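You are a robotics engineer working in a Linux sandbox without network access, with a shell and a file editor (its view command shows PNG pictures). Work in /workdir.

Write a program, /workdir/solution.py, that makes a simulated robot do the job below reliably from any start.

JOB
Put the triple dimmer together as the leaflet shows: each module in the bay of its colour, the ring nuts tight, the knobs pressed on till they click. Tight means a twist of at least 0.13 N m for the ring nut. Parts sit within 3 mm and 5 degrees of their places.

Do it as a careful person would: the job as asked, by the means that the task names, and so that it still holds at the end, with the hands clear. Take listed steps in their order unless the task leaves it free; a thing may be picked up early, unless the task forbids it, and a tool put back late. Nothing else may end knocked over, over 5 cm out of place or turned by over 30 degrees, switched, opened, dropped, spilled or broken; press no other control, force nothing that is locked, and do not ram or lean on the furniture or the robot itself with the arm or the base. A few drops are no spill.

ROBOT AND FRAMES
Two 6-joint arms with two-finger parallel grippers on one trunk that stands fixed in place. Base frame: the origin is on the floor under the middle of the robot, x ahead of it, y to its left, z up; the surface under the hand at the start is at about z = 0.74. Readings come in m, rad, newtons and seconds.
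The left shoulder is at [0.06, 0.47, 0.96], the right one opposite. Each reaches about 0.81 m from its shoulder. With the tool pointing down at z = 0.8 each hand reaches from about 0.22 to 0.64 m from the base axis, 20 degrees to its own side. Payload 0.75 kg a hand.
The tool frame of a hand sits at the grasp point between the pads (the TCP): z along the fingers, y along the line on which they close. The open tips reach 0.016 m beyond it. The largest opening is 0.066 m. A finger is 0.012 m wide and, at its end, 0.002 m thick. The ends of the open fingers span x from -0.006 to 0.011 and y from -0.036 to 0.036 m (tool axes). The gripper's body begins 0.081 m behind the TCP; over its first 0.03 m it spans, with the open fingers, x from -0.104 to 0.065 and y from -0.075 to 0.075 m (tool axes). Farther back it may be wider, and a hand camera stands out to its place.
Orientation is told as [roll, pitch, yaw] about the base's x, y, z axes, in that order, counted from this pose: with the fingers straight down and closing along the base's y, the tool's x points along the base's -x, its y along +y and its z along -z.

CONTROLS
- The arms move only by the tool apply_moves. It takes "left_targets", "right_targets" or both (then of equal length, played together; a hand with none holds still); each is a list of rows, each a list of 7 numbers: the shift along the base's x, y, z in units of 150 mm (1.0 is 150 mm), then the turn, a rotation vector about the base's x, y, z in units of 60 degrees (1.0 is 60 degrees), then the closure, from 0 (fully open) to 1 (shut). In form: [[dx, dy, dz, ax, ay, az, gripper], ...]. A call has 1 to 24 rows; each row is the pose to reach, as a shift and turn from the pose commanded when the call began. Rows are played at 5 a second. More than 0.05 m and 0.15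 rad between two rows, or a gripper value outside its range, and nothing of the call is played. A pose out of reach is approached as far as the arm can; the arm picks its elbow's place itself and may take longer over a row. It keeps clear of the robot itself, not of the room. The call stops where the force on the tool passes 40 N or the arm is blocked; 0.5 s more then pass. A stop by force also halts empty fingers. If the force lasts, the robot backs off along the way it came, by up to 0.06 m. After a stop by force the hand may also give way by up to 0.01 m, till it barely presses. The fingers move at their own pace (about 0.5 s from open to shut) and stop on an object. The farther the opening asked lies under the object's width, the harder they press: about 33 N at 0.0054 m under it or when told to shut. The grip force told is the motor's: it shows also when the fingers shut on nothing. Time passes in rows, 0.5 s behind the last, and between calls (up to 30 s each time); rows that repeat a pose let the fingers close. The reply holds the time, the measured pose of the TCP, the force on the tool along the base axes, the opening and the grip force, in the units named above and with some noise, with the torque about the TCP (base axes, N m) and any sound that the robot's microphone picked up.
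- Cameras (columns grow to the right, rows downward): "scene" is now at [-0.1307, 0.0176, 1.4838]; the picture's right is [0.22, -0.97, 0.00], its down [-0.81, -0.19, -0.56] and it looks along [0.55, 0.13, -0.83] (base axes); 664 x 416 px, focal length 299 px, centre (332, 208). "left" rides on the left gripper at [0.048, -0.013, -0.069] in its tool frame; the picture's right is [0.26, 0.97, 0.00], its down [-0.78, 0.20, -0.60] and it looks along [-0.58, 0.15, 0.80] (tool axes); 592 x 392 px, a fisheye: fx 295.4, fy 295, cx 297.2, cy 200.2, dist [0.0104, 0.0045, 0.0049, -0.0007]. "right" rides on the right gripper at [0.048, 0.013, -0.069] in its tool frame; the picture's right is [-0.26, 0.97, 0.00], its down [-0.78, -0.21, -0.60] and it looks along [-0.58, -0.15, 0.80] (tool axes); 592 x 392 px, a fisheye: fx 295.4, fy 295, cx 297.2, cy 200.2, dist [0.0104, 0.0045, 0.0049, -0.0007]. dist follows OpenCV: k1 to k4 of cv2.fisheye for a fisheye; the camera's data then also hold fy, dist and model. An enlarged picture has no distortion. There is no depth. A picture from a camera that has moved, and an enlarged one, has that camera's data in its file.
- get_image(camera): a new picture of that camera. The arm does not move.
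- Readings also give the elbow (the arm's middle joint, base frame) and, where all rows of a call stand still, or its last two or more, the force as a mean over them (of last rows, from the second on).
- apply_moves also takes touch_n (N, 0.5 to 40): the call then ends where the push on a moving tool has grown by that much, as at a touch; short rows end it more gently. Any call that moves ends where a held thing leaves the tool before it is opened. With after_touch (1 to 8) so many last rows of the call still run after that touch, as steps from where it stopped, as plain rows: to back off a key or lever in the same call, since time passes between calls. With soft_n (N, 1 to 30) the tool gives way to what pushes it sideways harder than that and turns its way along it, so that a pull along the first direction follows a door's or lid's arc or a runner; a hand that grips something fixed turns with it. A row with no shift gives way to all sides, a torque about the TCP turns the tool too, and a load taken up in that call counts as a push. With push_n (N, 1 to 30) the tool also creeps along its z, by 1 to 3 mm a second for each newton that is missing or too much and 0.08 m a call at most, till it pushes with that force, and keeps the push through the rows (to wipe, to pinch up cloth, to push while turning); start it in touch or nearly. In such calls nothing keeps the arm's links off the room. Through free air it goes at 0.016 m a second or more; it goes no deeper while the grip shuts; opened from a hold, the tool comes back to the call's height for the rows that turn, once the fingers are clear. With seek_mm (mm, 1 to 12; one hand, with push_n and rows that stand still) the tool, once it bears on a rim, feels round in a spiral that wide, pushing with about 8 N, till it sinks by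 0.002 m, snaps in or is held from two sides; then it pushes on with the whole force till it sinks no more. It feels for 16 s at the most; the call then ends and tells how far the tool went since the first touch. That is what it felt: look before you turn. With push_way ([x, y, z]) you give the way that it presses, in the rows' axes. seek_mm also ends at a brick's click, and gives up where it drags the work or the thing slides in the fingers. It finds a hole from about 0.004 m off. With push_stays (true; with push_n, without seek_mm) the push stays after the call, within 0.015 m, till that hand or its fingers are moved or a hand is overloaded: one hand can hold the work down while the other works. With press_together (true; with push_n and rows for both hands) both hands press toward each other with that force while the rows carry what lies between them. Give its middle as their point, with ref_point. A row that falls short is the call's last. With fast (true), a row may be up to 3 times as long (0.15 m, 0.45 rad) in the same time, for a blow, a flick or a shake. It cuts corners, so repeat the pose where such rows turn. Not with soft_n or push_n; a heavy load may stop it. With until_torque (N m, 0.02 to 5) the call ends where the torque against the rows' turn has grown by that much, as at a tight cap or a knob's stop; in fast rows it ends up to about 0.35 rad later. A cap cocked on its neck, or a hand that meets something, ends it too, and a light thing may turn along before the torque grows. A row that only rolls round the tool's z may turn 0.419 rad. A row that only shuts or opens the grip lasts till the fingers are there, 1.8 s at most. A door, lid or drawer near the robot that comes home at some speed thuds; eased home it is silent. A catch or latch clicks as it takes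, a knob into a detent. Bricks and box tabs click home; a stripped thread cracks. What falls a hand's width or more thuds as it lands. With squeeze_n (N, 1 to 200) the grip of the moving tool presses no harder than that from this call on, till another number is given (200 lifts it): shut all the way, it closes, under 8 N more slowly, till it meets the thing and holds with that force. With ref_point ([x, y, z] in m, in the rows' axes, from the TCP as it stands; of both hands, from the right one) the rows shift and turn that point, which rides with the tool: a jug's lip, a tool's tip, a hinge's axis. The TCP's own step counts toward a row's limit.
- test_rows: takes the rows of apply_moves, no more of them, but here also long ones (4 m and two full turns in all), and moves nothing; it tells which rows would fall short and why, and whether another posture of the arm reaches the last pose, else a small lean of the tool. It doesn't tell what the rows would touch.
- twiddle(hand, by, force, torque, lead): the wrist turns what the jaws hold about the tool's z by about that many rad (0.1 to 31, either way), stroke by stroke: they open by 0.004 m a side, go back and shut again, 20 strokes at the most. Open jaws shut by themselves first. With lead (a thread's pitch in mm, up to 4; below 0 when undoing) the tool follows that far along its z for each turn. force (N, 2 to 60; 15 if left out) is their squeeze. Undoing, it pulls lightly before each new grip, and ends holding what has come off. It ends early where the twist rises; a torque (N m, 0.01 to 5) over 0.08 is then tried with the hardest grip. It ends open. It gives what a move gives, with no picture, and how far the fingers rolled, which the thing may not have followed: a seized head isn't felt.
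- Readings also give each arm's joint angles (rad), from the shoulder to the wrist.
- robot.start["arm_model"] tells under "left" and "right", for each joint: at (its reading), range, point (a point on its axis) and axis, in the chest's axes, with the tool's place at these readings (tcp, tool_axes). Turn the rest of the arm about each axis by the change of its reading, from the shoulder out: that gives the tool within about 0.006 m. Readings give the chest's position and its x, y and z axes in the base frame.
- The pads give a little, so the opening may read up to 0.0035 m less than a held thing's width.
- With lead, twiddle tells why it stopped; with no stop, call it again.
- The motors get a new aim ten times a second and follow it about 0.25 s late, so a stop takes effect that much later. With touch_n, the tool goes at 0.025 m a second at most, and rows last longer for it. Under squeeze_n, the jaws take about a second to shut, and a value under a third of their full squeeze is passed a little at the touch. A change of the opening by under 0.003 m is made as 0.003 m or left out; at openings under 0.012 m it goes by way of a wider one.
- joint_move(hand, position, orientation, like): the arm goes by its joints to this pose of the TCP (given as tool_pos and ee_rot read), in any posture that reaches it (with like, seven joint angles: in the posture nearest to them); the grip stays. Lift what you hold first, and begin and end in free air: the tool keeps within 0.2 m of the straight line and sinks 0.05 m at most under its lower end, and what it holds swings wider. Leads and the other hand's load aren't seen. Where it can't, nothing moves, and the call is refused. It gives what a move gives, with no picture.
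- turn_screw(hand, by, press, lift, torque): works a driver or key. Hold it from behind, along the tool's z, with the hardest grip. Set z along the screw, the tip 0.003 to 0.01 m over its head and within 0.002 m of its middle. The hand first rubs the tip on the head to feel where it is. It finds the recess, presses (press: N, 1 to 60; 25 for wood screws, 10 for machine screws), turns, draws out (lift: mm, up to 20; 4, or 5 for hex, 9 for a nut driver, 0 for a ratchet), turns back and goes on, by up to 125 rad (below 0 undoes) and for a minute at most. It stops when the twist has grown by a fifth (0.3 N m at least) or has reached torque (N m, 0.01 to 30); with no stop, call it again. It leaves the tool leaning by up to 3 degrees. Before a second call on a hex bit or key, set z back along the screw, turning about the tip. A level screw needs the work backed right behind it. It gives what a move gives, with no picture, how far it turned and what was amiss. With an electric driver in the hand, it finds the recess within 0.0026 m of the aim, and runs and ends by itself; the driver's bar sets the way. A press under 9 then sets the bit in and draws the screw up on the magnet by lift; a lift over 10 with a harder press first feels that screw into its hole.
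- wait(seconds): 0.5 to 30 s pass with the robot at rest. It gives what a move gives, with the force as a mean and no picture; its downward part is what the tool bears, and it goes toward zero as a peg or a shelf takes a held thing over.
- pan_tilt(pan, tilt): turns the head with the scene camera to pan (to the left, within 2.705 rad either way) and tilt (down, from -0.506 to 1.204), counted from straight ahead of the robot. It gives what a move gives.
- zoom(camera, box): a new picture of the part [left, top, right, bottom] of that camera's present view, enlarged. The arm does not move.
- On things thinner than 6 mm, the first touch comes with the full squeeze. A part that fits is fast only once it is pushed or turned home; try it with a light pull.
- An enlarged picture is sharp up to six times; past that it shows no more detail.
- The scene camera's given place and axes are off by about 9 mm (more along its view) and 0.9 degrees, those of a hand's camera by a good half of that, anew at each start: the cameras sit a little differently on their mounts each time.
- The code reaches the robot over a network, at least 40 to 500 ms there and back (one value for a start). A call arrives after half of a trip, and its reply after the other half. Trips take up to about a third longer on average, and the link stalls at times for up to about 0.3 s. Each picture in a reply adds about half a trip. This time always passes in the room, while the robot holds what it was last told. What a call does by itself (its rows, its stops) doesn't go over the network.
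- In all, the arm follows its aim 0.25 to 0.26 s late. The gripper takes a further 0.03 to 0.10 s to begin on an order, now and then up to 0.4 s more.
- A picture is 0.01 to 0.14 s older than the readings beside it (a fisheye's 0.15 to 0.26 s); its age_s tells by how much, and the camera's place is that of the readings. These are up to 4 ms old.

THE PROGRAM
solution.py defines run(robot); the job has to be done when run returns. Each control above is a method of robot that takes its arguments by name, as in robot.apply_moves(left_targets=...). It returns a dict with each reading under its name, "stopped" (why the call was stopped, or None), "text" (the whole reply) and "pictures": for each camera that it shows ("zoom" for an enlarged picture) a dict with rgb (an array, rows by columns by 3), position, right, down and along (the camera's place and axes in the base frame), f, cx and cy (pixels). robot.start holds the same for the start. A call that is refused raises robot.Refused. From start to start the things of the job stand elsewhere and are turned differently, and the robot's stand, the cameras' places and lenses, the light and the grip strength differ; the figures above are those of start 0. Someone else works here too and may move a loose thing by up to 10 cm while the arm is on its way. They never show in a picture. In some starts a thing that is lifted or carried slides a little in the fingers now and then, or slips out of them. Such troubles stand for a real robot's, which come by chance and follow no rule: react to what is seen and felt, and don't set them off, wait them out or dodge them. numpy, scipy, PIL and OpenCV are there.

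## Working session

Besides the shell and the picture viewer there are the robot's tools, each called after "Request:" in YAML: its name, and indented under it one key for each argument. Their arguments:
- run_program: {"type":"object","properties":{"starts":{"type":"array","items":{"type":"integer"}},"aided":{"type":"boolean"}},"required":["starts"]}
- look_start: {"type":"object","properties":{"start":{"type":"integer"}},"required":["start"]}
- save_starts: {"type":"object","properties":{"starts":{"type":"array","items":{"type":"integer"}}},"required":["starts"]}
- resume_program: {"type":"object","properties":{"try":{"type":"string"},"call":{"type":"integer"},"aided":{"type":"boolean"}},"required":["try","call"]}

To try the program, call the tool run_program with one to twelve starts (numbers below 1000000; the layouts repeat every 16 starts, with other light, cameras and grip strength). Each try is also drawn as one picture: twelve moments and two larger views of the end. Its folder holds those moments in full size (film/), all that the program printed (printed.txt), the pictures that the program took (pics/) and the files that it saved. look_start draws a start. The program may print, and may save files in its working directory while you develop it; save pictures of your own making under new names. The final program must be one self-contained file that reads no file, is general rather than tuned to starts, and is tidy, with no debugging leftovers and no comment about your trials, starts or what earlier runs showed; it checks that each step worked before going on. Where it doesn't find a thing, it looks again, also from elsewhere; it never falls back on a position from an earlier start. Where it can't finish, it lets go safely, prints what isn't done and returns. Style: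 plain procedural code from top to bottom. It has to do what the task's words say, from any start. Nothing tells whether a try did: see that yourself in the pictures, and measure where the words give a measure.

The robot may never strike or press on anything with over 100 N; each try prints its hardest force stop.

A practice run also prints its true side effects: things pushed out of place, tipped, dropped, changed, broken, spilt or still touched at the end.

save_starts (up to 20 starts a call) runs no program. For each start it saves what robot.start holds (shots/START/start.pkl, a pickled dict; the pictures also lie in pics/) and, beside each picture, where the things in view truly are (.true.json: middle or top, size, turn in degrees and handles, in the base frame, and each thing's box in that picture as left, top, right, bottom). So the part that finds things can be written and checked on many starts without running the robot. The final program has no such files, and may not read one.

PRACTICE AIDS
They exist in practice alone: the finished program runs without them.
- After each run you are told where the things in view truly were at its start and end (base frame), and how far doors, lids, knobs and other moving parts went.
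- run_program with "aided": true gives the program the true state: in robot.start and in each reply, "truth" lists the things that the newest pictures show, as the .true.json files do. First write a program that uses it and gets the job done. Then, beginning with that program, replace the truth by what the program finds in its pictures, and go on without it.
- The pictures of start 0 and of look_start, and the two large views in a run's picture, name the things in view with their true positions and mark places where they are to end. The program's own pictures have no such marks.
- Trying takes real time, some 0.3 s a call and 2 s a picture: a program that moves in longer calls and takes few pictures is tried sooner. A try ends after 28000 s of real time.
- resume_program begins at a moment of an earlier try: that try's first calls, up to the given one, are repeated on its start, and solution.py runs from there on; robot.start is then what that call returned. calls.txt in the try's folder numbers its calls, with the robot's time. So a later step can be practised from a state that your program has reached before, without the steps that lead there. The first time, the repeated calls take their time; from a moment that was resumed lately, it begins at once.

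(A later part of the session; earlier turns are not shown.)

```bash
cd /workdir; cat dev/p4*.py dev/p5*.py
```

```text
# ---------------------------------------------------------------- keeping clear

TRAVEL_FLOOR = BOARD_TOP + 72 * MM
BOARD_HALF, BOARD_MIDDLE = (150, 320), (10, 0)

# Balls (x, y, z, radius) that cover a finger, from its inner face outward, and the rest of the hand.
FINGER_BALLS = np.array([(-0.6, 1, 15, 1), (7.3, 1, 15, 1), (-1.5, 3, 8, 3), (7, 3, 8, 3),
                         (-3, 5, 0, 4.5), (7, 5, 0, 4.5), (-4.5, 7.5, -10, 6.5), (7.5, 7.5, -10, 6.5),
                         (-7, 10.5, -20, 9), (8, 10.5, -20, 9), (-9, 15, -37, 13), (9, 15, -37, 13),
                         (-12, 20, -55, 17), (12, 20, -55, 17), (0, 22, -75, 24)]) * MM
HAND_BALLS = np.array([*((x, y, -95, 19) for x in (-10, 10) for y in span(66, 22)),
                       *((x, y, -128, 26) for x in (-45, -72, -100) for y in (-14, 14)),
                       (50, -10, -80, 23), (50, 10, -80, 23), (45, 0, -102, 25),
                       (0, 0, -135, 45), (0, 0, -175, 45), (0, 0, -215, 50)]) * MM


def body(pose, half, middle=(0, 0, 0)):
    """A box (three half sizes, mm) or a cylinder (radius and half height) to keep clear of."""
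    return inv(pose @ shift(*np.multiply(middle, MM))), np.multiply(half, MM)


def hand_balls(width):
    """Balls that cover the hand, with the more to spare the farther they are from the fingertips."""
    fingers = FINGER_BALLS + (0, width / 2, 0, 0)
    balls = np.vstack([fingers, fingers * (1, -1, 1, 1), HAND_BALLS])
    balls[:, 3] += 0.03 * (15 * MM - balls[:, 2])
    return balls


def clearance(poses, balls, bodies, floor=TABLE_TOP):
    """For each pose, the least gap between balls that ride on it and a floor or any of the bodies."""
    middles = carry(poses, balls[:, :3]).astype(np.float32)
    gaps = middles[..., 2] - floor
    for into, half in bodies:
        local = np.abs(carry(into.astype(np.float32), middles))
        if len(half) == 2:
            local = np.stack([norm(local[..., :2], axis=-1), local[..., 2]], -1)
        over = local - half
        gaps = np.minimum(gaps, norm(over.clip(0), axis=-1) + over.max(-1).clip(None, 0))
    return (gaps - balls[:, 3]).min(-1)


def bodies_of(part):
    slack = 0 if "seat" in part else 2
    return [body(part["pose"], np.add(half, slack), middle) for half, middle in part["kind"]["bodies"]]


def obstacles(but=None):
    """All that the hands have to keep clear of: the board first, then the housing, then the rest."""
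    if "housing" not in state:
        return []
    housing, foot = state["housing"], twist(sum(arms[hand]["errors"][6:12] for hand in HANDS) / 2)
    return [body(housing, (*BOARD_HALF, 6), (*BOARD_MIDDLE, -6)), body(housing, (29, 84, 14.5), (0, 0, 14.5)),
            *(body(housing, (38, 10, 4.5), (0, y, 4.5)) for y in (-88, 88)),
            body(foot, (245, 700, 50), (-60, 0, 786)),
            *(body(foot @ shift(*arms[hand]["shoulder"]), (95, 90), (0, 0, -40)) for hand in HANDS),
            *state["clutter"], *(it for part in state["parts"] if part is not but for it in bodies_of(part))]


def screens(bodies, skin):
    """Bodies as things that hide others from a camera."""
    return [(inv(into), [block(*half[[0, -2]] / MM, -half[-1] / MM, half[-1] / MM)], skin) for into, half in bodies]


def travel(hand, goal):
    """Goes up, across and down to a pose, by the lowest way that is clear."""
    held = arms[hand]["held"]
    balls, bodies = hand_balls(opening(hand)), obstacles(held)
    if held:
        load = np.multiply(held["kind"]["balls"], MM)
        balls = np.vstack([balls, np.c_[carry(held["in_hand"], load[:, :3]), load[:, 3]]])
    direct = true_pose(hand, np.linspace(joints_now(hand), joints_for(hand, goal), 17))
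    lowest = (carry(direct, balls[:, :3])[..., 2] - balls[:, 3]).min(1)
    bow = np.sqrt(np.sin(np.linspace(0, np.pi, 17)).clip(0))
    ways = []
    for back, up in itertools.product((0, 0.04, 0.09, 0.15), (0, 0.04)):
        poses = direct.copy()
        poses[:, 2, 3] += np.maximum(TRAVEL_FLOOR - lowest, 0) + up * bow
        poses[:, 0, 3] -= back * bow
        path = np.clip(joints_for(hand, poses), JOINT_LOW, JOINT_HIGH)
        ways.append((min(clearance(true_pose(hand, path[1:-1]), balls, bodies).min(), 0.008), path))
        if ways[-1][0] == 0.008:
            break
    return follow(hand, [*max(ways, key=lambda way: way[0])[1], joints_for(hand, goal)])


def park(hand):
    spot = arms[hand]["shoulder"] + (0.28, 0.02 * arms[hand]["side"], 0.02)
    if norm(tool_now(hand)[:3, 3] - spot) > 0.05:
        travel(hand, frame(TOOL_DOWN, spot))


def go_to(hand, goal):
    """Travels to a pose with the other arm out of the way; tells whether the tool got there."""
    park(HANDS[hand == "left"])
    for _ in range(2):
        reply = travel(hand, goal)
        miss = untwist(inv(goal) @ tool_now(hand))
        if reply["stopped"] or norm(miss[:3]) > 0.012 or norm(miss[3:]) > 0.08:
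            log("  go_to missed", hand, mm(miss[:3]), dg(miss[3:]), said(reply)) #DBG
            rise(hand, 0.02)
            continue
        return True
    return False


def viewpoints(hand, point, distances, but=None):
    """Tool poses from which the hand's camera sees a point, their lines of sight and what each costs."""
    options = grid(span(np.pi, 15 * DEG)[1:], span(45 * DEG, 15 * DEG), distances)
    tools = attitude(options[:, 0], options[:, 1])
    eyes = tools @ eye_mount(hand)
    sight = eyes[:, :3, :3] @ unit(np.array([0, -0.25, 1]))
    places = point - options[:, 2:] * sight
    tools[:, :3, 3] = places - eyes[:, :3, 3]
    joints = joints_for(hand, tools)
    good = (joint_margin(joints) > 0.03) & (sight[:, 2] < -0.55) & (tools[:, 2, 3] > point[2] + 0.045)
    good[good] = clearance(tools[good], hand_balls(FULL_OPENING), obstacles()) > 0.02
    cost = 2 * sight[:, 2] + 10 * options[:, 2] + 0.25 * np.abs(joints - joints_now(hand)).max(1)
    for screen in screens(obstacles(but), -4 * MM):
        cost += 2 * hidden(places, point, *screen)
    return tools[good], sight[good], cost[good]


def attitude(headings, leans, tilts=0.0):
    """Tool turns: the closing line's heading, a lean about that line, and a tilt of the line itself."""
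    return spin(Z, headings) @ spin(X, tilts) @ spin(Y, leans) @ frame(TOOL_DOWN)


# ---------------------------------------------------------------- the bench and the arms' calibration

BOARD = shape([outline(rectangle(*BOARD_HALF, 0, BOARD_MIDDLE), 10),
               outline(rectangle(*BOARD_HALF, -12, BOARD_MIDDLE), 10, 0.5), HOUSING["edges"][::2]],
              [block(*BOARD_HALF, -12, 0, BOARD_MIDDLE), *HOUSING["solids"]])
ON_LEVEL = [0.02, 0.02, 1e-5, 1e-5, 1e-5, 0.1]
ERROR_SPREAD = np.r_[[0.015] * 3, [0.05] * 3, 0.025, 0.025, 0.005, 0.003, 0.003, 0.03, [0.006] * 3, [0.01] * 3]


def scene_overview():
    picture = take_picture("scene")
    state["scene_pose"] = picture["pose"]
    return picture


def find_housing():
    """The housing's pose, which from here on anchors the frame for the cameras and the arms."""
    for pan in (None, 0.0, 0.4, -0.4):
        if pan is not None:
            command("pan_tilt", pan=pan, tilt=0.95)
        overview = scene_overview()
        poses = [shift(0.47, 0, BOARD_TOP) @ spin(Z, yaw) for yaw in span(30 * DEG, 5 * DEG)]
        for guess in sweep([overview], HOUSING, poses, level_shifts(0.2, 0.28, 0.003), 0.003, 2):
            close = take_close_up("scene", guess[:3, 3], 0.085)
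            poses = [guess @ spin(Z, yaw) for yaw in span(6 * DEG, 1.5 * DEG)]
            poses = sweep([close], HOUSING, poses, level_shifts(0.012, 0.012, 0.001), 0.0012, 3)
            fit = best_fit([close], HOUSING, poses, [0.02, 0.02, 0.01, 0.015, 0.015, 0.1])
            if fit["quality"] > 0.65:
                seen = refine([overview, close], BOARD, fit["pose"], [0.01] * 3 + [0.015] * 3, (3, 2, 2, 1.5))["pose"]
                ray = seen[:3, 3] - close["pose"][:3, 3]
                housing = shift(*seen[:3, 3] + ray * (BOARD_TOP - seen[2, 3]) / ray[2]) @ spin(Z, heading(seen[:3, 0]))
                state["scene_fix"] = housing @ inv(seen) @ state["scene_fix"]
                state["scene_pose"] = locate_camera(overview)["pose"]
                return housing, overview, locate_camera(close)
    return None, None, None


def calibration_views(hand, count):
    """Joint angles from which the hand's camera sees the housing, as unlike each other as may be."""
    target = carry(state["housing"], (0, 0, 0.02))
    angles = grid(span(np.pi, 20 * DEG), span(40 * DEG, 20 * DEG), span(25 * DEG, 25 * DEG), (0.19, 0.26))
    tools = attitude(*angles[:, :3].T)
    eyes = tools @ arms[hand]["mount"]
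    sight = carry(eyes, unit(np.array([0, -0.3, 1]))) - eyes[:, :3, 3]
    tools[:, :3, 3] = target - angles[:, 3:] * sight - eyes[:, :3, 3]
    joints = joints_for(hand, tools)
    good = (joint_margin(joints) > 0.05) & (sight[:, 2] < -0.6) & (tools[:, 2, 3] > TRAVEL_FLOOR + 0.035)
    joints = joints[good][clearance(tools[good], hand_balls(FULL_OPENING), obstacles()) > 0.035]
    weights = np.array([2, 1, 1, 1, 1, 0.4])
    chosen = [joints[norm((joints - joints_now(hand)) * weights, axis=1).argmin()]]
    while len(chosen) < count:
        chosen.append(joints[norm((joints[:, None] - chosen) * weights, axis=2).min(1).argmax()])
    order = [chosen.pop(0)]
    while chosen:
        order.append(chosen.pop(np.abs(chosen - order[-1]).max(1).argmin()))
    return order


def solve_errors(hand, sightings):
    """Joint offsets, the arm's foot and the camera's seat that best explain the sightings."""
    joints, seen, sureness = map(np.array, zip(*sightings))
    noise = inv(sureness + np.eye(6)) + np.diag([2e-4] * 3 + [1e-3] * 3) ** 2
    whiten = np.swapaxes(np.linalg.cholesky(inv(noise)), 1, 2)

    def misfit(errors):
        gaps = inv(true_pose(hand, joints, errors) @ eye_mount(hand, errors) @ seen) @ state["housing"]
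        gaps = np.c_[gaps[:, :3, 3], turn_vector(gaps[:, :3, :3])]
        return np.r_[errors / ERROR_SPREAD, (whiten @ gaps[..., None]).ravel()]

    result = least_squares(misfit, arms[hand]["errors"], loss="soft_l1", x_scale=ERROR_SPREAD)
    arms[hand]["errors"] = result.x
    return norm(result.fun[len(ERROR_SPREAD):].reshape(-1, 6), axis=1)


def calibrate(hand):
    """Learns where this arm's tool and camera truly are, from looks at the empty housing."""
    housing, sightings, whites = state["housing"], [], []
    for joints in calibration_views(hand, 10):
        go_to(hand, true_pose(hand, joints))
        doubt = (0.2, 0.14, 0.1, 0.06)[min(len(sightings), 3)]
        picture = take_close_up(hand, carry(housing, (0, 0, 0.02)), 0.09 + 0.2 * doubt)
        ray = housing[:3, 3] - picture["pose"][:3, 3]
        poses = [shift(*ray * share) @ housing @ spin(Z, yaw)
                 for share in span(doubt / 2, 0.03) for yaw in span(doubt / 2, 0.035)]
        guesses = sweep([picture], HOUSING, poses, view_shifts(picture, doubt * norm(ray), 0.0015), 0.0015, 4)
        fit = best_fit([picture], HOUSING, guesses, [0.03] * 3 + [0.1] * 3, reaches=(8, 6, 4, 3, 2, 2, 1.5))
        note("calibration", picture, HOUSING, fit) #DBG
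        if fit["quality"] > 0.7:
            whites.append(white_of(picture, fit["pose"]))
            sightings.append((picture["joints"], inv(picture["pose"]) @ fit["pose"], fit["sureness"]))
            misfits = solve_errors(hand, sightings)
    if len(sightings) < 5:
        return False
    state["white", hand] = np.median(whites, 0)
    log("calibrated", hand, len(sightings), np.round(misfits, 1)) #DBG
    solve_errors(hand, [sighting for sighting, misfit in zip(sightings, misfits) if misfit < 3 * np.median(misfits)])
    return True
```

```bash
cd /workdir; cat dev/p6*.py dev/p7*.py
```

```text
# ---------------------------------------------------------------- finding the parts

def support_under(point):
    over_board = np.all(np.abs(carry(inv(state["housing"]), point)[..., :2] / MM - BOARD_MIDDLE) < BOARD_HALF, -1)
    return np.where(over_board, BOARD_TOP, TABLE_TOP)


def on_bench(points):
    return np.all(np.abs(carry(inv(state["housing"]), points)[..., :2] - (0.04, 0.05)) < (0.265, 0.5), -1)


def blobs(picture, name, covers, grain=3):
    """Pixels of each patch of a colour that lies on the bench and behind none of the covering screens."""
    mask = colour_mask(picture, name)
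    ground = onto_level(picture, np.c_[columns, rows], TABLE_TOP)
    shown = on_bench(ground)
    for screen in covers + picture["screens"]:
        shown[shown] = ~hidden(ground[shown], picture["pose"][:3, 3], *screen)
    mask[rows, columns] = shown
    mask = cv2.morphologyEx(mask.astype(np.uint8), cv2.MORPH_OPEN, np.ones((grain, grain)))
    count, labels = cv2.connectedComponents(cv2.dilate(mask, np.ones((7, 7))))
    return [np.c_[columns, rows][labels[rows, columns] == label] for label in range(1, count)]


def spots(picture, name, covers):
    """Where on the bench the picture shows patches of this part's colour and size, the largest first."""
    found = []
    for pixels in sorted(blobs(picture, name, covers), key=len, reverse=True):
        middle = cv2.boundingRect(pixels) @ np.array([[1, 0], [0, 1], [0.5, 0], [0, 0.5]]) - 0.5
        height = 6 * MM if name == "nut" else 13 * MM
        point = onto_level(picture, middle, support_under(onto_level(picture, middle, BOARD_TOP + height)) + height)
        area = len(pixels) * (carry(inv(picture["pose"]), point)[2] / picture["f"] / MM) ** 2
        if KINDS[name]["area"][0] < area < KINDS[name]["area"][1]:
            found.append(point)
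    return found


def middle_of(part):
    return carry(part["pose"], part["kind"]["middle"] * MM * Z)


def in_room(picture, but=None):
    """The picture, with what stands about in the room as screens."""
    return dict(picture, screens=picture["screens"] + screens(obstacles(but), 2.5 * MM))


def fit_part(pictures, kind, point, turns, shifts, spread, keep):
    """The likeliest poses of a part whose middle lies about a point, the best first."""
    poses = [shift(*point) @ way @ shift(z=-kind["middle"] * MM) for way in turns]
    reach = 0.002 * pictures[0]["f"] / norm(point - pictures[0]["pose"][:3, 3])
    reaches = np.maximum(reach * np.array([1, 0.75, 0.5, 0.35, 0.25, 0, 0]), 2)
    fits = [refine(pictures, kind, pose, [spread] * 3 + [0.15] * 3, reaches)
            for pose in sweep(pictures, kind, poses, shifts, kind["cell"] * MM, keep)]
    return sorted(fits, key=lambda fit: -fit["merit"])


def add_part(name, pose, picture):
    state["parts"].append({"name": name, "kind": KINDS[name], "pose": pose, "seen_from": picture["pose"][:3, :3],
                           "waits": 0})


def missing(name):
    """How many parts of this name are not yet found."""
    return (3 if name in ("knob", "nut") else 1) - sum(part["name"] == name for part in state["parts"])


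def spot_parts(pictures):
    """Adds the modules, knobs and nuts that these pictures show to the known parts."""
    for name in filter(missing, (*COLOURS, "knob", "nut")):
        kind, covers, leads, found = KINDS[name], screens(obstacles()[1:], -2 * MM), [], []
        for picture in pictures:
            for point in spots(picture, name, covers)[:8]:
                pixel = project(picture, point)
                leads.append((min(*pixel, *(picture["rgb"].shape[1::-1] - pixel)), point, picture))
        for inset, point, picture in sorted(leads, key=lambda item: -item[0]):
            if inset > 10 and all(norm(point - other[1]) > 18 * MM for other in found):
                shifts = view_shifts(picture, 0.007, 0.0012)
                fit = fit_part([in_room(picture)], kind, point, kind["turns"], shifts, 0.002, 6)[0]
                if fit["quality"] > (0.58 if picture["camera"] == "scene" else 0.45):
                    found.append((fit["quality"], point, fit["pose"], picture))
        for _, _, pose, picture in sorted(found, key=lambda item: -item[0])[:missing(name)]:
            add_part(name, pose, picture)


def spot_plates(overview):
    """Adds the shield and the face plate to the known parts, looking for them first square to the housing."""
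    origin = state["housing"] @ shift(0.04, 0.05, 0.008)
    places = carry(origin, level_shifts(0.24, 0.48, 0.004))
    for turns in (PLATE["turns"][:1], PLATE["turns"][:1], PLATE["turns"][:1], *[PLATE["turns"][::2]] * 3):
        if not missing("shield") + missing("face plate"):
            break
        places = places[clearance(frame(origin=places), np.array([[0, 0, 0.02, 0]]), obstacles()[1:]) > 0.025]
        guess = sweep([overview], PLATE, [origin @ way for way in turns], places - origin[:3, 3], 0.004, 1)[0]
        places = places[norm(places - guess[:3, 3], axis=1) > 0.02]
        close = take_close_up("scene", guess[:3, 3], 0.1)
        turns = [frame(guess[:3, :3]) @ spin(Z, yaw) for yaw in span(6 * DEG, 1.5 * DEG)]
        fit = fit_part([in_room(close)], PLATE, guess[:3, 3], turns, view_shifts(close, 0.012, 0.0015), 0.003, 3)[0]
        face = project(close, carry(fit["pose"], grid((-18, 18), span(70, 10), [3]) * MM))
        _, light, blue = np.median(sample(colour_balance(close), face), 0) - state["white", "scene"]
        name = "face plate" if light - 2 * blue > -0.3 else "shield"
        note(name + " %.2f" % (light - 2 * blue), close, PLATE, fit) #DBG
        if fit["quality"] > 0.6 and missing(name):
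            add_part(name, fit["pose"], close)


def spot_clutter(overview):
    """Marks the leaflet and any heap of cloth as things to keep clear of."""
    housing = state["housing"]
    poses = [housing @ shift(0.26, 0, -BOARD_THICKNESS) @ spin(Z, yaw) for yaw in span(24 * DEG, 3 * DEG)]
    guesses = sweep([overview], LEAFLET, poses, level_shifts(0.11, 0.3, 0.006), 0.006, 3)
    fit = best_fit([overview], LEAFLET, guesses, [0.02, 0.02, 1e-4, 1e-4, 0.03, 0.1])
    note("leaflet", overview, LEAFLET, fit) #DBG
    if fit["quality"] > 0.5:
        state["clutter"].append(body(fit["pose"] @ LEAFLET_LEAN, (150, 212, 5), (148.5, 0, 0)))
    for pixels in blobs(overview, "cloth", screens(obstacles(), -0.01), grain=13):
        ground = carry(inv(housing), onto_level(overview, pixels, TABLE_TOP + 0.02))[:, :2] / MM
        low, high = ground.min(0), ground.max(0)
        state["clutter"].append(body(housing, (*(high - low) / 2, 40), (*(high + low) / 2, 28)))
        log("heap", low, high) #DBG


def assembly():
    """The housing as it looks with the plates that are on it."""
    top = 29 + sum(3 for part in state["parts"] if part["kind"] is PLATE and "seat" in part)
    if top == 29:
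        return HOUSING
    return shape([HOUSING["edges"], outline(rectangle(29, 84, top))], [block(29, 84, 0, top)])


def measure_housing(picture, search):
    """Where the housing is in this picture; where it has plainly moved, all that is on it moves along."""
    housing, model = state["housing"], assembly()
    fitted = [it for part in state["parts"] if "seat" in part and part["kind"] is not PLATE for it in bodies_of(part)]
    view = dict(picture, screens=picture["screens"] + screens(fitted, -MM))
    poses = [housing @ spin(Z, yaw) for yaw in span(4 * search, 0.02)]
    guesses = sweep([view], model, poses, level_shifts(search, search, 0.001), 0.001, 2)
    fit = best_fit([view], model, [housing, *guesses], [0.002, 0.002, 0.0004, 0.002, 0.002, 0.02])
    note("housing", view, model, fit, housing) #DBG
    if fit["quality"] < 0.5:
        return None
    if norm(carry(fit["pose"], rectangle(0, 0.05, 0)) - carry(housing, rectangle(0, 0.05, 0)), axis=1).max() > 2 * MM:
        state["housing"] = shift(*fit["pose"][:2, 3], BOARD_TOP) @ spin(Z, heading(fit["pose"][:3, 0]))
        for part in state["parts"]:
            part["pose"] = state["housing"] @ (part["seat"] if "seat" in part else inv(housing) @ part["pose"])
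    return fit["pose"]


def survey():
    """Finds all loose parts anew with the head's camera."""
    for hand in HANDS:
        park(hand)
    state["parts"] = [part for part in state["parts"] if "seat" in part]
    overview = scene_overview()
    measure_housing(take_close_up("scene", state["housing"][:3, 3], 0.11), 0.03)
    spot_plates(overview)
    middles = carry(state["housing"], grid((-0.1, 0.11), (-0.19, 0.21), [0]))
    tiles = [take_close_up("scene", middle, 0.15) for middle in middles]
    spot_parts(tiles)
    log_parts(tiles) #DBG


def search(name):
    """Looks over the bench with the hands' cameras, into what the head's camera doesn't see."""
    wanted = missing(name)
    for place in sorted(grid((-0.15, 0.03, 0.17), span(0.36, 0.18), [0]), key=lambda it: norm(it - 0.08 * X)):
        point = carry(state["housing"], place)
        hand = "left" if place[1] >= 0 else "right"
        tools, sights, costs = viewpoints(hand, point + 0.04 * Z, (0.15, 0.19))
        if len(tools) and go_to(hand, tools[(costs + 4 * sights[:, 2]).argmin()]):
            picture = take_close_up(hand, point, 0.15)
            spot_parts([picture])
            log_parts([picture]) #DBG
        if missing(name) < wanted:
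            break


def straighten(kind, pose):
    """A pose set level where it nearly is, and of a round part turned so that its y axis lies level."""
    middle, axis = carry(pose, kind["middle"] * MM * Z), pose[:3, 2]
    if axis[2] < 0 and (kind is NUT or kind is PLATE):
        pose, axis = pose @ spin(X, np.pi), -axis
    rotation = spin(Z, heading(axis)) @ spin(Y, angle_between(axis, Z)) if kind["round"] else frame(pose[:3, :3])
    if angle_between(axis, Z) < (11 if kind["round"] else 3) * DEG:
        rotation = spin(Z, 0.0 if kind["round"] else heading(pose[:3, 0]))
        resting = support_under(middle) + kind["middle"] * MM
        middle[2] = resting if abs(middle[2] - resting) < 2.5 * MM else middle[2]
    return shift(*middle) @ rotation @ shift(z=-kind["middle"] * MM)


def inspect(part):
    """Looks at a part from two or three sides with a hand's camera, to learn just how it lies."""
    kind, point = part["kind"], middle_of(part)
    views = {hand: viewpoints(hand, point, (0.2, 0.25) if kind is PLATE else (0.14, 0.18, 0.23), part) for hand in HANDS}
    hand = max(HANDS, key=lambda it: len(views[it][0]))
    tools, sights, costs = views[hand]
    step = 1.4 * kind["cell"] * MM
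    shifts = grid(span(0.004, step), span(0.004, step), span(0.012, step)) @ part["seen_from"].T
    turns, pictures, fits = [frame(part["pose"][:3, :3]), *kind["turns"]], [], []
    for _ in range(min(len(tools), 4)):
        best = costs.argmin()
        costs = costs + 3 * np.exp(-(angle_between(sights, sights[best]) / 0.5) ** 2)
        if go_to(hand, tools[best]):
            pictures.append(in_room(take_close_up(hand, point, kind["radius"] * MM), part))
        if len(pictures) > 1:
            fits = fit_part(pictures, kind, point, turns, shifts, 0.004, 10)
            apart = [angle_between(fit["pose"][:3, 2], fits[0]["pose"][:3, 2]) for fit in fits]
            rivals = [fit["merit"] for fit, angle in zip(fits, apart) if 0.3 < angle < (2.8 if kind is NUT else 4)]
            log_fits(part, pictures, fits, rivals) #DBG
            if len(pictures) > 2 or fits[0]["merit"] > max(rivals, default=-np.inf) + 12 or fits[0]["quality"] < 0.25:
                break
    if not fits or fits[0]["quality"] < 0.4:
        return False
    part["pose"] = straighten(kind, fits[0]["pose"])
    return True


def look_again(hand, part, pose, pivot, spread):
    """The part's pose as the hand's camera now sees it, within a spread about a pivot from a pose; else None."""
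    kind = part["kind"]
    picture = take_close_up(hand, carry(pose, kind["middle"] * MM * Z), (kind["radius"] - 4) * MM)
    view = in_room(picture, part)
    ways = [np.eye(4)] + [spin(axis, way * angle) for axis, angle in zip(np.eye(3), spread[3:]) if angle > 0.05
                          for way in (-2, -1, 1, 2)]
    poses = [pivot @ way @ inv(pivot) @ pose for way in ways]
    guesses = sweep([view], kind, poses, view_shifts(view, 2 * spread[0], 0.0005), 0.0005, 3)
    fit = best_fit([view], kind, [pose, *guesses], spread, prior=pose, pivot=pivot, reaches=(8, 6, 4, 3, 2, 2))
    note("again " + part["name"], view, kind, fit, pose) #DBG
    return fit["pose"] if fit["quality"] > 0.35 else None


# ---------------------------------------------------------------- planning how to hold and move a part

ALL_ROUND = span(np.pi, 15 * DEG)[1:]
STROKE_STEP = 5 * DEG
NUT_WIDTH, NUT_TOP_OUT = 19.7, 35
HOLD = np.dtype([("tool", float, (4, 4)), ("heading", float), ("lean", float), ("width", float)])


def holds_for(headings, leans, width, height, depth, offset):
    """Ways to hold a part: the tool's pose in the part's frame for each heading and lean (degrees). The jaws pinch
    its axis at a height, at a depth of the tool and, when they lean, offset to their lower corner (mm)."""
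    headings, leans = grid(headings, np.unique(np.r_[leans, np.negative(leans)]) * DEG).T
    pad = np.stack(np.broadcast_arrays(3 - offset * np.clip(leans / (35 * DEG), -1, 1), 0, depth), -1)
    holds = np.zeros(len(leans), HOLD)
    holds["tool"] = shift(z=height * MM) @ attitude(headings, leans) @ frame(origin=-pad * MM)
    holds["heading"], holds["lean"], holds["width"] = headings, leans, width * MM
    return holds


ENDWISE, SIDEWISE = (-np.pi / 2, np.pi / 2), (0, np.pi)
MODULE["holds"] = np.r_[holds_for(ALL_ROUND, range(0, 56, 5), 10, 34.5, 11, 0),
                        holds_for(ENDWISE, range(0, 181, 5), 44, 13, 11, 0),
                        holds_for(SIDEWISE, range(0, 181, 5), 26, 13, 11, 0)]
KNOB["holds"] = holds_for(ALL_ROUND, range(0, 181, 5), 30, 12.5, 11, 0)
NUT["holds"] = np.r_[holds_for(ALL_ROUND, range(0, 56, 5), NUT_WIDTH, 2, 16, 5),
                     holds_for(ALL_ROUND, range(60, 91, 5), NUT_WIDTH, 4, 13, 0)]
PLATE["holds"] = holds_for(ENDWISE, range(0, 51, 5), 58, 1.5, 13, 2)


def gape(width):
    """How wide the jaws stand round a thing of this width before they shut."""
    return min(width + 13 * MM, FULL_OPENING)


def hold_costs(hand, part, poses, holds, costs=0.0):
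    """Adds what it costs to come straight down onto the part in each pose and hold; infinite where the arm can't."""
    tools = poses @ holds["tool"]
    lean, slant = angle_between(tools[..., :3, 2], -Z), tools[..., 2, 1]
    costs = np.where((lean < 56 * DEG) & (np.abs(slant) < 0.52), costs + lean**2 + 6 * slant**2, np.inf)
    chosen = np.isfinite(costs)
    if not chosen.any():
        return costs
    tools, widths, more = tools[chosen], np.broadcast_to(holds["width"], costs.shape)[chosen], costs[chosen]
    joints = joints_for(hand, tools)
    margin = np.minimum(joint_margin(joints), joint_margin(joints_for(hand, shift(z=0.05) @ tools)))
    more += np.where(margin > 0.03, 0.05 / (margin.clip(0) + 0.02) + 0.02 * np.abs(joints[:, 5]), np.inf)
    for failed in state["failures"]:
        more += 1.5 * (norm((inv(failed) @ tools - np.eye(4)) * (1, 1, 1, 15), axis=(1, 2)) < 0.6)
    more[np.argsort(more)[1500:]] = np.inf
    board, *others = obstacles(part)
    for width in np.unique(widths):
        some, balls = np.isfinite(more) & (widths == width), hand_balls(gape(width))
        room = np.min([clearance(tools[some], balls[balls[:, 2] < -0.03], [board]),
                       *(clearance(shift(z=up) @ tools[some], balls, others, 0) for up in (0, 0.025))], 0)
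        free = np.minimum(room, clearance(tools[some], balls, [board])) > 0.3 * MM
        more[some] += np.where(free, 0.004 / (room.clip(0) + 0.003), np.inf)
    costs[chosen] = more
    return costs


def cheapest_move(part, pose, tip, steepest, count, places_for):
    """The hand, hold and place that best take a part from a pose to where its axis is tipped by so much.
    places_for gives the places that go with some holds, and what it costs to go on from each."""
    holds, best = part["kind"]["holds"], {"cost": np.inf}
    leans = np.abs((holds["lean"] + tip + np.pi) % (2 * np.pi) - np.pi)
    usable = (leans < steepest) & ((tip == 0) | (holds["width"] > 15 * MM))
    holds, leans = holds[usable], leans[usable]
    for hand in HANDS:
        picks = hold_costs(hand, part, pose, holds)
        chosen = np.argsort(picks + leans**2)[:min(count, np.isfinite(picks).sum())]
        if len(chosen):
            places, onward = places_for(hand, holds[chosen])
            way = norm(places[..., :3, 3] - pose[:3, 3], axis=-1)
            costs = hold_costs(hand, part, places, holds[chosen], picks[chosen] + onward + 0.5 * way)
            row, column = np.unravel_index(costs.argmin(), costs.shape)
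            if costs.min() < best["cost"]:
                place = np.broadcast_to(places, (*costs.shape, 4, 4))[row, column]
                best = {"cost": costs.min(), "hand": hand, "hold": holds[chosen[column]], "place": place}
    return best


def free_spots(part):
    """Places on the board, in the head camera's plain view, where a part can be put down for a while."""
    places = grid(np.arange(-0.1, 0.11, 0.05), np.arange(-0.08, 0.29, 0.06), [0])
    places = carry(state["housing"], places[(places[:, 0] < 0) | (places[:, 1] > 0.12)])
    room = clearance(frame(origin=places), np.array([[0, 0, 0.008, 0]]), obstacles(part)[1:], 0)
    return places[room > min(0.05, np.sort(room)[-7])]


def resting_places(kind, holds, tip, spots):
    """For each spot and heading, the poses in which a part in these holds rests upright (tip 0) or lying."""
    half = kind["bodies"][0][0]
    lying = half[0] if kind["round"] else np.where(holds["width"] > 30 * MM, half[1], half[0])
    rises = frame(origin=np.outer(np.broadcast_to(lying if tip else half[-1], len(holds)), Z) * MM)
    ways = rises @ spin(Y, tip) @ spin(Z, -holds["heading"]) @ shift(z=-kind["middle"] * MM)
    return (frame(origin=spots)[:, None] @ spin(Z, ALL_ROUND)).reshape(-1, 1, 4, 4) @ ways


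def plan(part, goals):
    """The next move of a part: to one of its goals, else to stand on the board, else to lie there the handier."""
    kind, pose = part["kind"], part["pose"]

    def final_move(start):
        steepest = (51 if kind is PLATE else 36) * DEG
        return cheapest_move(part, start, 0.0, steepest, 400, lambda *_: (goals[:, None], 0.0))

    def standing(_, holds):
        return resting_places(kind, holds, 0.0, spots), np.repeat(onward, len(ALL_ROUND))[:, None]

    def lying(hand, holds):
        places = resting_places(kind, holds, tip, spots)
        halfway = kind["holds"][np.isclose(np.abs(kind["holds"]["lean"]), 45 * DEG) & (kind["holds"]["width"] > 15 * MM)]
        return places, hold_costs(hand, part, places[:, :, None], halfway).min(2)

    move = dict(final_move(pose), final=True)
    if move["cost"] > 3.2 and kind is not PLATE:
        spots = free_spots(part)
        onward = [final_move(shift(*spot))["cost"] for spot in spots]
        staged = cheapest_move(part, pose, 0.0, 56 * DEG, 16, standing)
        move = dict(staged, final=False) if staged["cost"] < move["cost"] else move
        for tip in (-90 * DEG, 90 * DEG) if move["cost"] > 5.5 else ():
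            staged = cheapest_move(part, pose, tip, 56 * DEG, 3, lying)
            staged["cost"] += min(onward) + 1.5
            move = dict(staged, final=False) if staged["cost"] < move["cost"] else move
    return move if move["cost"] < np.inf else None


def plan_strokes(nut, seat, hands, holds):
    """The hand, and the tool's poses along a clockwise arc about a nut, that serve best for turning it."""
    poses, best = seat @ spin(Z, -np.arange(72) * STROKE_STEP), (-np.inf, None, None)
    for hand, hold in itertools.product(hands, holds):
        costs, tools = hold_costs(hand, nut, poses, hold), poses @ hold["tool"]
        joints = joints_for(hand, tools)
        linked = np.abs(np.roll(joints, -1, 0) - joints).max(1) < 0.3
        for first in np.flatnonzero(np.isfinite(costs)):
            arc = (first + np.arange(36)) % 72
            arc = arc[np.cumprod(np.isfinite(costs[arc]) & np.r_[True, linked[arc[:-1]]]) > 0]
            worth = np.log(len(arc)) - costs[arc].mean() - abs(hold["lean"])
            if len(arc) > 8 and worth > best[0]:
                best = worth, hand, tools[arc]
    return best[1:]
```

```bash
cd /workdir; cat dev/p8*.py dev/dbg.py
```

```text
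# ---------------------------------------------------------------- moving the parts

HOVER = 45 * MM
SEAT_HEIGHTS = {**dict.fromkeys(COLOURS, 3), "shield": 29, "face plate": 32, "nut": 40.5, "knob": 36}
SQUEEZES = {**dict.fromkeys(COLOURS, 20), "shield": 20, "face plate": 200, "nut": 200, "knob": 200}

# The heights (mm) over its seat by which a part comes down: through free air, then past the edges it may meet.
MODULE["descent"] = (36, 30), (20, 11, 4, -1)
PLATE["descent"] = (37, 31), (22, 14, 8, 2)
NUT["descent"] = (28, 20), (11, 4, -2)
KNOB["descent"] = (32, 24), (16, 9)


def grip(hand, width, squeeze):
    """Shuts the jaws; tells whether they met something of this width."""
    set_jaws(hand, 0, squeeze_n=squeeze)
    command("wait", seconds=0.5)
    log("  grip", mm(opening(hand)), state["reading"][hand + "_gripper_force"]) #DBG
    return abs(opening(hand) + 1.5 * MM - width) < 2.5 * MM


def let_go(hand, width):
    set_jaws(hand, gape(width))
    arms[hand]["held"] = None
    rise(hand, HOVER)


def still_held(hand):
    """Looks how the held part now sits in the jaws; tells whether it is there to be seen."""
    part = arms[hand]["held"]
    if opening(hand) < part["width"] - 6 * MM:
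        log("  LOST", part["name"], mm(opening(hand))) #DBG
        let_go(hand, part["width"])
        return False
    for slide, swing in ((2 * MM, 0.08), (5 * MM, 0.25)):
        tool = tool_now(hand)
        spread = [slide, 0.7 * MM, slide, 0.03, swing, 0.03 if part["width"] > 15 * MM else 0.08]
        pose = look_again(hand, part, tool @ part["in_hand"], tool @ shift(z=12 * MM), spread)
        if pose is not None:
            part["in_hand"] = inv(tool_now(hand)) @ pose
            return True
    return False


def pick(hand, part, hold):
    """Takes a part in a hold and lifts it; tells whether the hand has it."""
    set_jaws(hand, gape(hold["width"]))
    if not go_to(hand, shift(z=HOVER) @ part["pose"] @ hold["tool"]):
        return False
    spread = [2.5 * MM, 2.5 * MM, 0.5 * MM, 0.01, 0.01, 0.04]
    pose = look_again(hand, part, part["pose"], shift(*middle_of(part)), spread)
    if pose is None:
        return False
    miss = come_down(hand, pose @ hold["tool"], (22, 8, 0))
    if norm(miss) > 4 * MM or not grip(hand, hold["width"], SQUEEZES[part["name"]]):
        state["failures"].append(pose @ hold["tool"])
        let_go(hand, hold["width"])
        return False
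    in_hand = inv(tool_now(hand)) @ pose
    in_hand[1, 3] = inv(hold["tool"])[1, 3]
    part.update(pose=pose, in_hand=in_hand, width=hold["width"])
    arms[hand]["held"] = part
    rise(hand, 30 * MM)
    return still_held(hand)


def bring_over(hand, place):
    """Carries the held part to above a place; tells whether it came along."""
    part = arms[hand]["held"]
    arrived = go_to(hand, shift(z=HOVER) @ place @ inv(part["in_hand"]))
    return still_held(hand) and arrived


def put_down(hand, place):
    """Sets the held part down at a place on the bench; tells whether it went as planned."""
    part = arms[hand]["held"]
    brought = bring_over(hand, place)
    if arms[hand]["held"]:
        come_down(hand, place @ inv(part["in_hand"]), (22, 8))
        come_down(hand, place @ inv(part["in_hand"]), [-0.5], free=False)
        part["pose"] = tool_now(hand) @ part["in_hand"]
        let_go(hand, part["width"])
    return brought


def feel_round(hand, goal):
    """Rubs a part that stands on an edge round and round over its place, with a light push."""
    here = tool_now(hand)
    angles = np.linspace(0, 4 * np.pi, 21)
    offsets = 3 * MM * np.sin(angles / 4)[:, None] * carry(spin(Z, angles), X)
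    poses = frame(origin=offsets + (goal - here)[:3, 3] * (1, 1, 0) - 3 * MM * Z) @ here
    follow(hand, joints_for(hand, poses), free=False)


def insert(hand, goal, kind):
    """Lowers the held part into its seat; tells whether it went all the way."""
    approach, entry = kind["descent"]
    come_down(hand, goal, approach)
    for _ in range(3):
        height = (tool_now(hand) - goal)[2, 3] / MM
        miss = come_down(hand, goal, [it for it in entry[:-1] if it < height - 2] + [entry[-1]], free=False)
        if miss[2] < 4 * MM:
            return True
        if arms[hand]["unsure"]:
            break
        log("  held up", mm(miss)) #DBG
        feel_round(hand, goal)
    return False


def install(hand, seat):
    """Takes the held part to a seat in the housing and lowers it in; tells whether it is in."""
    part = arms[hand]["held"]
    for _ in range(3):
        if not bring_over(hand, state["housing"] @ seat):
            return False
        housing = state["housing"]
        if part["kind"] is not PLATE:
            picture = take_close_up(hand, carry(housing, (0, seat[1, 3] / 2, 0.03)), 0.085)
            load = bodies_of(dict(part, pose=picture["tool"] @ part["in_hand"]))
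            seen = measure_housing(dict(picture, screens=picture["screens"] + screens(load, -MM)), 0.003)
            housing = state["housing"] if seen is None else seen
        if insert(hand, housing @ seat @ inv(part["in_hand"]), part["kind"]):
            return True
        rise(hand, HOVER)
    return False


def sits_in(part, seat):
    offset = inv(state["housing"] @ seat) @ part["pose"]
    square = part["kind"]["round"] or abs(offset[1, 0]) < 4.5 * DEG
    log("  sits", part["name"], mm(offset[:3, 3]), dg(angle_between(offset[:3, 2], Z)), dg(offset[1, 0])) #DBG
    return norm(offset[:3, 3]) < 3 * MM and angle_between(offset[:3, 2], Z) < 4.5 * DEG and square


def seen_in_seat(hand, part, seat):
    """Looks whether a part that was just let go sits where it should."""
    part["pose"] = state["housing"] @ seat
    pose = look_again(hand, part, part["pose"], shift(*middle_of(part)), [1.2 * MM, 1.2 * MM, 3 * MM, 0.02, 0.02, 0.04])
    if pose is not None:
        part["pose"] = pose
    return (pose is not None and sits_in(part, seat)) or (inspect(part) and sits_in(part, seat))


# ---------------------------------------------------------------- tightening the nuts and pressing the knobs

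def swivel(hand, seat, angle, **options):
    """Turns the tool clockwise about a seat's axis, bearing down a little; gives the angle that it made."""
    start = tool_now(hand)
    angles = np.linspace(0, angle, int(angle / 0.135) + 2)[1:]
    poses = shift(z=-2.5 * MM) @ seat @ spin(Z, -angles) @ inv(seat) @ start
    reply = follow(hand, joints_for(hand, poses), swing=0.143, free=False, **options) #DBG
    follow(hand, joints_for(hand, poses), swing=0.143, free=False, **options) #FIN
    log_stroke(hand, seat, start, reply) #DBG
    return -turn_vector(tool_now(hand)[:3, :3] @ start[:3, :3].T)[2]


def tighten(nut, seat):
    """Runs a nut down its bush stroke by stroke, till a fresh grip can't turn it on; tells whether it got so far."""
    holds = holds_for([0], range(0, 36, 5), NUT_WIDTH, NUT_TOP_OUT + 3.8 - SEAT_HEIGHTS["nut"], 16, 5)
    hand, arc = plan_strokes(nut, state["housing"] @ seat, HANDS, holds)
    if hand is None:
        return False
    set_jaws(hand, gape(NUT_WIDTH * MM))
    if not go_to(hand, shift(z=HOVER) @ arc[0]):
        return False
    place, reach, snug = state["housing"] @ seat, (len(arc) - 1) * STROKE_STEP, False
    log("  strokes", hand, dg(reach), "lean", dg(angle_between(arc[0][:3, 2], -Z))) #DBG
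    come_down(hand, arc[0], (22, 8, 0))
    for _ in range(int(8 * 2 * np.pi / reach) + 3):
        if not grip(hand, NUT_WIDTH * MM, 200):
            break
        made = swivel(hand, place, reach, until_torque=0.15)
        if arms[hand]["unsure"] and made < 0.45 and snug:
            let_go(hand, NUT_WIDTH * MM)
            return True
        snug = arms[hand]["unsure"]
        if snug:
            swivel(hand, place, 0.2)
        set_jaws(hand, gape(NUT_WIDTH * MM))
        rise(hand, 20 * MM if snug else 7 * MM)
        back = shift(z=8 * MM) @ arc[max(0, int(made / STROKE_STEP))::-1]
        follow(hand, joints_for(hand, back[::-1][::3][::-1]), swing=0.143)
        come_down(hand, arc[0], [0])
    let_go(hand, NUT_WIDTH * MM)
    return False


def press(hand, forces):
    """Pushes straight down harder and harder till a knob clicks; tells whether it did."""
    for force in forces:
        if not clicked():
            reply = send(hand, [pushing(hand, joints_now(hand), -force * Z)] * 4) #DBG
            send(hand, [pushing(hand, joints_now(hand), -force * Z)] * 4) #FIN
            log("  press", force, reply[hand + "_contact_force"], mm(tool_now(hand)[2, 3] - BOARD_TOP), state["sounds"]) #DBG
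    return clicked()


def clicked():
    return any("snap" in sound or "click" in sound for sound in state["sounds"])


def press_on_top(knob):
    """Presses a knob home with the tips of the shut fingers; tells whether it clicked."""
    holds = holds_for(ALL_ROUND, range(0, 36, 5), 0, 27, 16, 5)
    costs = np.array([hold_costs(hand, knob, knob["pose"], holds) for hand in HANDS])
    if costs.min() == np.inf:
        return False
    side, best = np.unravel_index(costs.argmin(), costs.shape)
    hand, tool = HANDS[side], knob["pose"] @ holds[best]["tool"]
    set_jaws(hand, 0, squeeze_n=200)
    if go_to(hand, shift(z=HOVER) @ tool):
        come_down(hand, tool, (20, 8))
        come_down(hand, tool, (0, -6), free=False)
        press(hand, (6, 10, 14, 18, 22))
        rise(hand, HOVER)
    return clicked()


# ---------------------------------------------------------------- the job

def free_seats(name):
    """The seats that still wait for a part of this name, in the housing's frame."""
    places = [state["bays"][name]] if name in COLOURS else [0] if KINDS[name] is PLATE else BAYS
    taken = [round(part["seat"][1, 3] / MM) for part in state["parts"] if part["name"] == name and "seat" in part]
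    return [shift(0, y * MM, SEAT_HEIGHTS[name] * MM) for y in places if y not in taken]


def fasten(hand, part, seat):
    """Puts the held part into its seat and makes it fast there; tells whether all that worked."""
    kind, reach = part["kind"], 0
    if kind is NUT:
        hold = np.array([(inv(part["in_hand"]), 0, 0, part["width"])], HOLD)
        arc = plan_strokes(part, state["housing"] @ seat, [hand], hold)[1]
        if arc is not None:
            seat, reach = inv(state["housing"]) @ arc[0] @ part["in_hand"], (len(arc) - 1) * STROKE_STEP
    state["sounds"].clear()
    if not install(hand, seat):
        return False
    if reach:
        swivel(hand, tool_now(hand) @ part["in_hand"], reach, until_torque=0.15)
    if kind is KNOB:
        press(hand, (4, 8, 12, 15))
    let_go(hand, part["width"])
    if not seen_in_seat(hand, part, seat):
        return False
    part.update(seat=seat, pose=state["housing"] @ seat)
    if kind is NUT:
        part["fast"] = tighten(part, seat) or tighten(part, seat)
    else:
        part["fast"] = kind is not KNOB or clicked() or press_on_top(part)
    return True


def advance(part):
    """Moves a part on by one step toward its seat; tells whether things are as they were thought to be."""
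    if not inspect(part):
        return False
    ways = spin(Z, ALL_ROUND if part["kind"]["round"] else np.array([0, np.pi]))
    move = plan(part, np.concatenate([state["housing"] @ seat @ ways for seat in free_seats(part["name"])]))
    log_move(part, move) #DBG
    if move is None:
        part["waits"] += 1
        return True
    hand, seat = move["hand"], inv(state["housing"]) @ move["place"]
    done = pick(hand, part, move["hold"])
    done = done and (fasten(hand, part, seat) if move["final"] else put_down(hand, move["place"]))
    if arms[hand]["held"]:
        state["failures"].append(part["pose"] @ move["hold"]["tool"])
        put_down(hand, part["pose"])
    return done


def fit_all(names):
    """Brings all parts of these names to their seats; tells whether each is there and fast."""
    for _ in range(20):
        wanted = [name for name in names if free_seats(name)]
        if not wanted:
            return all(part["fast"] for part in state["parts"] if "seat" in part)
        loose = [part for part in state["parts"] if part["name"] in wanted and "seat" not in part]
        if not loose:
            survey()
            if all(missing(name) == len(free_seats(name)) for name in wanted):
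                search(wanted[0])
        elif not advance(min(loose, key=lambda it: (it["waits"], norm(middle_of(it) - state["housing"][:3, 3])))):
            log("SETBACK") #DBG
            survey()
        log_step() #DBG
    return False


def prepare():
    """Finds the housing and the parts, and calibrates the arms; tells whether that worked."""
    for hand in HANDS:
        park(hand)
    housing, overview, close = find_housing()
    if housing is None:
        return False
    state["housing"], state["white", "scene"] = housing, white_of(close, housing)
    state["bays"] = bay_colours(close)
    log("bays", state["bays"]) #DBG
    spot_clutter(overview)
    survey()
    return all(calibrate(hand) or calibrate(hand) for hand in HANDS)


def run(robot):
    state.update(robot=robot, start=robot.start, reading=robot.start, scene_fix=np.eye(4),
                 parts=[], clutter=[], failures=[], sounds=[])
    for hand in HANDS:
        set_up_arm(hand, robot.start)
    steps = [("modules", COLOURS), ("shield", ["shield"]), ("face plate", ["face plate"]),
             ("ring nuts", ["nut"]), ("knobs", ["knob"])]
    try:
        ready = prepare()
        log_step() #DBG
        while ready and steps and fit_all(steps[0][1]):
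            steps.pop(0)
        for hand in HANDS:
            park(hand)
    except robot.Refused as refusal:
        print("A move was refused:", refusal)
    print("Not done: " + ", ".join(step[0] for step in steps) if steps else "The dimmer is put together.")
    log_end() #DBG


np.set_printoptions(precision=4, suppress=True, linewidth=170)
import pickle, time
def mm(v): return np.round(np.asarray(v)*1000,1)
def dg(v): return np.round(np.degrees(v),1)
def draw(p,model,pose,sc=1,col=(0,255,0),im=None):
    if im is None: im=cv2.resize(p['rgb'][:,:,::-1].copy(),None,fx=sc,fy=sc,interpolation=cv2.INTER_CUBIC)
    E=seen_edges(p,model,pose)
    for q in project(p,carry(pose,E[:,:3])):
        cv2.circle(im,tuple(np.round(((q+.5)*sc-.5)*16).astype(int)),14,col,-1,cv2.LINE_AA,4)
    return im
def slim(p): return {k:v for k,v in p.items() if k!='smooth' and not isinstance(k,tuple)}
def retone(p):
    q=develop(dict(p,camera='scene'),'scene'); return dict(p,smooth=q['smooth'])
def tile(ims,cols,name='/workdir/tmp/m.png',w=None):
    if w: ims=[cv2.resize(i,(w,int(round(w*i.shape[0]/i.shape[1]))),interpolation=cv2.INTER_AREA) for i in ims]
    H=max(i.shape[0] for i in ims); W=max(i.shape[1] for i in ims)
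    ims=[cv2.copyMakeBorder(i,0,H-i.shape[0],0,W-i.shape[1],0) for i in ims]
    while len(ims)%cols: ims.append(ims[0]*0)
    cv2.imwrite(name,np.vstack([np.hstack(ims[i:i+cols]) for i in range(0,len(ims),cols)]))
def label(im,t,y=14): cv2.putText(im,t,(3,y),0,.5,(0,255,255),1,cv2.LINE_AA); return im
def offline(s):
    st=pickle.load(open(f'/workdir/shots/{s}/start.pkl','rb')); state.update(reading=st,start=st,scene_fix=np.eye(4))
    for h in HANDS: set_up_arm(h,st)
    return st
NOTES=[0]; CALLS=[0]; STEP=[0]
import os
def log(*a):
    if 'robot' in state:
        with open('log.txt','a') as f: print('%5.0f'%state['reading']['time_s'],*a,file=f)
def note(tag,p,model=None,fit=None,prior=None,quiet=False,**kw):
    if 'robot' not in state: return
    n=NOTES[0]; NOTES[0]+=1; os.makedirs('n',exist_ok=True)
    rec=dict(tag=tag,pic=slim(p),fit=fit,prior=prior,truth=state['reading'].get('truth'),errors={h:arms[h]['errors'] for h in HANDS},housing=state.get('housing'),**kw)
    rec['pic'].pop('balance',None); rec['pic']['rgb']=cv2.imencode('.png',p['rgb'])[1]
    pickle.dump(rec,open('n/%03d.pkl'%n,'wb'))
    im=p['rgb'][:,:,::-1].copy()
    if fit and fit.get('pose') is not None: im=draw(p,model,fit['pose'])
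    for m,pose in kw.get('more',[]): draw(p,m,pose,im=im)
    cv2.imwrite('n/%03d.jpg'%n,label(im,'%d %s %s'%(n,tag,'%.2f'%fit['quality'] if fit else '')))
    d=''
    if prior is not None and fit and fit['pose'] is not None:
        d='%s %s'%(mm(fit['pose'][:3,3]-prior[:3,3]),dg(turn_vector(fit['pose'][:3,:3]@prior[:3,:3].T)))
    if not quiet and tag!='calibration': log('   #%d'%n,tag,'q %.2f'%fit['quality'] if fit else '',d)
def load(f):
    r=pickle.load(open(f,'rb')); r['pic']['rgb']=cv2.imdecode(r['pic']['rgb'],1); r['pic']=retone(r['pic']); return r
def rel(p): return mm(carry(inv(state['housing']),p)).round().astype(int).tolist()
def log_parts(pictures):
    n=NOTES[0]
    for p in pictures: note('survey',p,quiet=True,more=[(q['kind'],q['pose']) for q in state['parts']])
    log('parts #%d'%n,'; '.join('%s %s %d'%(q['name'],rel(middle_of(q)),dg(angle_between(q['pose'][:3,2],Z))) for q in state['parts'] if 'seat' not in q))
def log_fits(part,pictures,fits,rivals):
    n=NOTES[0]
    for p in pictures: note('inspect '+part['name'],p,part['kind'],fits[0],part['pose'],quiet=True)
    c=carry(fits[0]['pose'],part['kind']['middle']*MM*Z)
    log('inspect #%d'%n,part['name'],pictures[0]['camera'],len(pictures),'q %.2f merit %.0f rival %.0f'%(fits[0]['quality'],fits[0]['merit'],max(rivals,default=-99)),'at',mm(carry(inv(state['housing']),c)),'moved',mm(c-middle_of(part)),'tilt',dg(angle_between(fits[0]['pose'][:3,2],Z)))
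def log_move(part,m):
    if not m: return log('PLAN',part['name'],'NONE')
    g=m['hold']; log('PLAN',part['name'],m['hand'],'final' if m['final'] else 'STAGED','w%d lean %d>%d cost %.1f to %s tilt %d'%(g['width']/MM,round(dg(angle_between((part['pose']@g['tool'])[:3,2],-Z))),round(dg(angle_between((m['place']@g['tool'])[:3,2],-Z))),m['cost'],rel(m['place'][:3,3]),dg(angle_between(m['place'][:3,2],Z))))
def log_stroke(hand,seat,start,r):
    T=tool_now(hand); tip=lambda T:mm((carry(T,FINGER[:2]*MM)[:,2].min())-BOARD_TOP-.035)
    log('  stroke %.2f'%-turn_vector(T[:3,:3]@start[:3,:3].T)[2],'tips',tip(start),tip(T),'axis',mm(carry(inv(start),seat[:3,3]))[:2],mm(carry(inv(T),seat[:3,3]))[:2],'tq %.2f'%(np.dot(r[hand+'_torque'],-Z)),'Fz',r[hand+'_contact_force'][2],'w',mm(opening(hand)),(r['stopped'] or '')[:60])
_command=command
def command(name,**a):
    r=_command(name,**a); CALLS[0]+=1
    if r.get('stopped') and 'torque' not in r['stopped']: log('STOP',name,r['stopped'][:150])
    for l in r['text'].splitlines():
        if l.startswith('heard') or 'short' in l or 'reach' in l: log('SAID',l[:200])
    return r
def truth_now():
    if 'truth' not in state['start'] : return
    if 'TH' not in state:
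        T=state['start']['truth']; hs=[np.array(t['centre'])-(0,0,.015) for t in T if 'housing' in t['name']]+[np.array(t['centre'])+(.035,.225,-.0105) for t in T if 'shield' in t['name']]
        state['TH']=np.r_[hs[0][:2],.752]
    T=command('get_image',camera='scene')['truth']
    log('TRUTH','; '.join('%s %s %s/%s'%(t['name'].replace(' dimmer module','').replace('brass ','').replace('ring ',''),mm(t['centre']-state['TH']).round().astype(int).tolist(),t['yaw'],t['tilt']) for t in T if t['name'].split()[-1] not in('leaflet','t-shirt','board') and abs(t['centre'][0]-state['TH'][0])<.03 and abs(t['centre'][1]-state['TH'][1])<.09))
def log_step():
    truth_now(); os.makedirs('ck',exist_ok=True); STEP[0]+=1
    keep=dict((k,v) for k,v in state.items() if k not in('robot','reading'))
    keep['parts']=[{k:v for k,v in p.items() if k!='kind'} for p in state['parts']]
    pickle.dump((keep,arms,CALLS[0],NOTES[0]),open('ck/%d.pkl'%CALLS[0],'wb')); log('CK calls',CALLS[0],'cpu %.0f'%time.process_time())
def log_end():
    truth_now(); log('END calls',CALLS[0],'cpu %.0f'%time.process_time())
def restore(robot,f):
    s,a,c,n=pickle.load(open('/workdir/runs/'+f,'rb')); state.update(s); arms.update(a); CALLS[0]=c
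    if robot: state.update(robot=robot,reading=robot.start)
    for p in state['parts']: p['kind']=KINDS[p['name']]
    return True
def said(r): return [l for l in r['text'].split('\n') if not l.startswith(('left','right','time_s','chest','head'))]
_run=run
def run(robot):
    global set_up_arm,prepare
    if robot.start['time_s']>5:
        set_up_arm=lambda *a:None; prepare=lambda:restore(robot,open('/workdir/tmp/resume.txt').read().strip())
    _run(robot)
```

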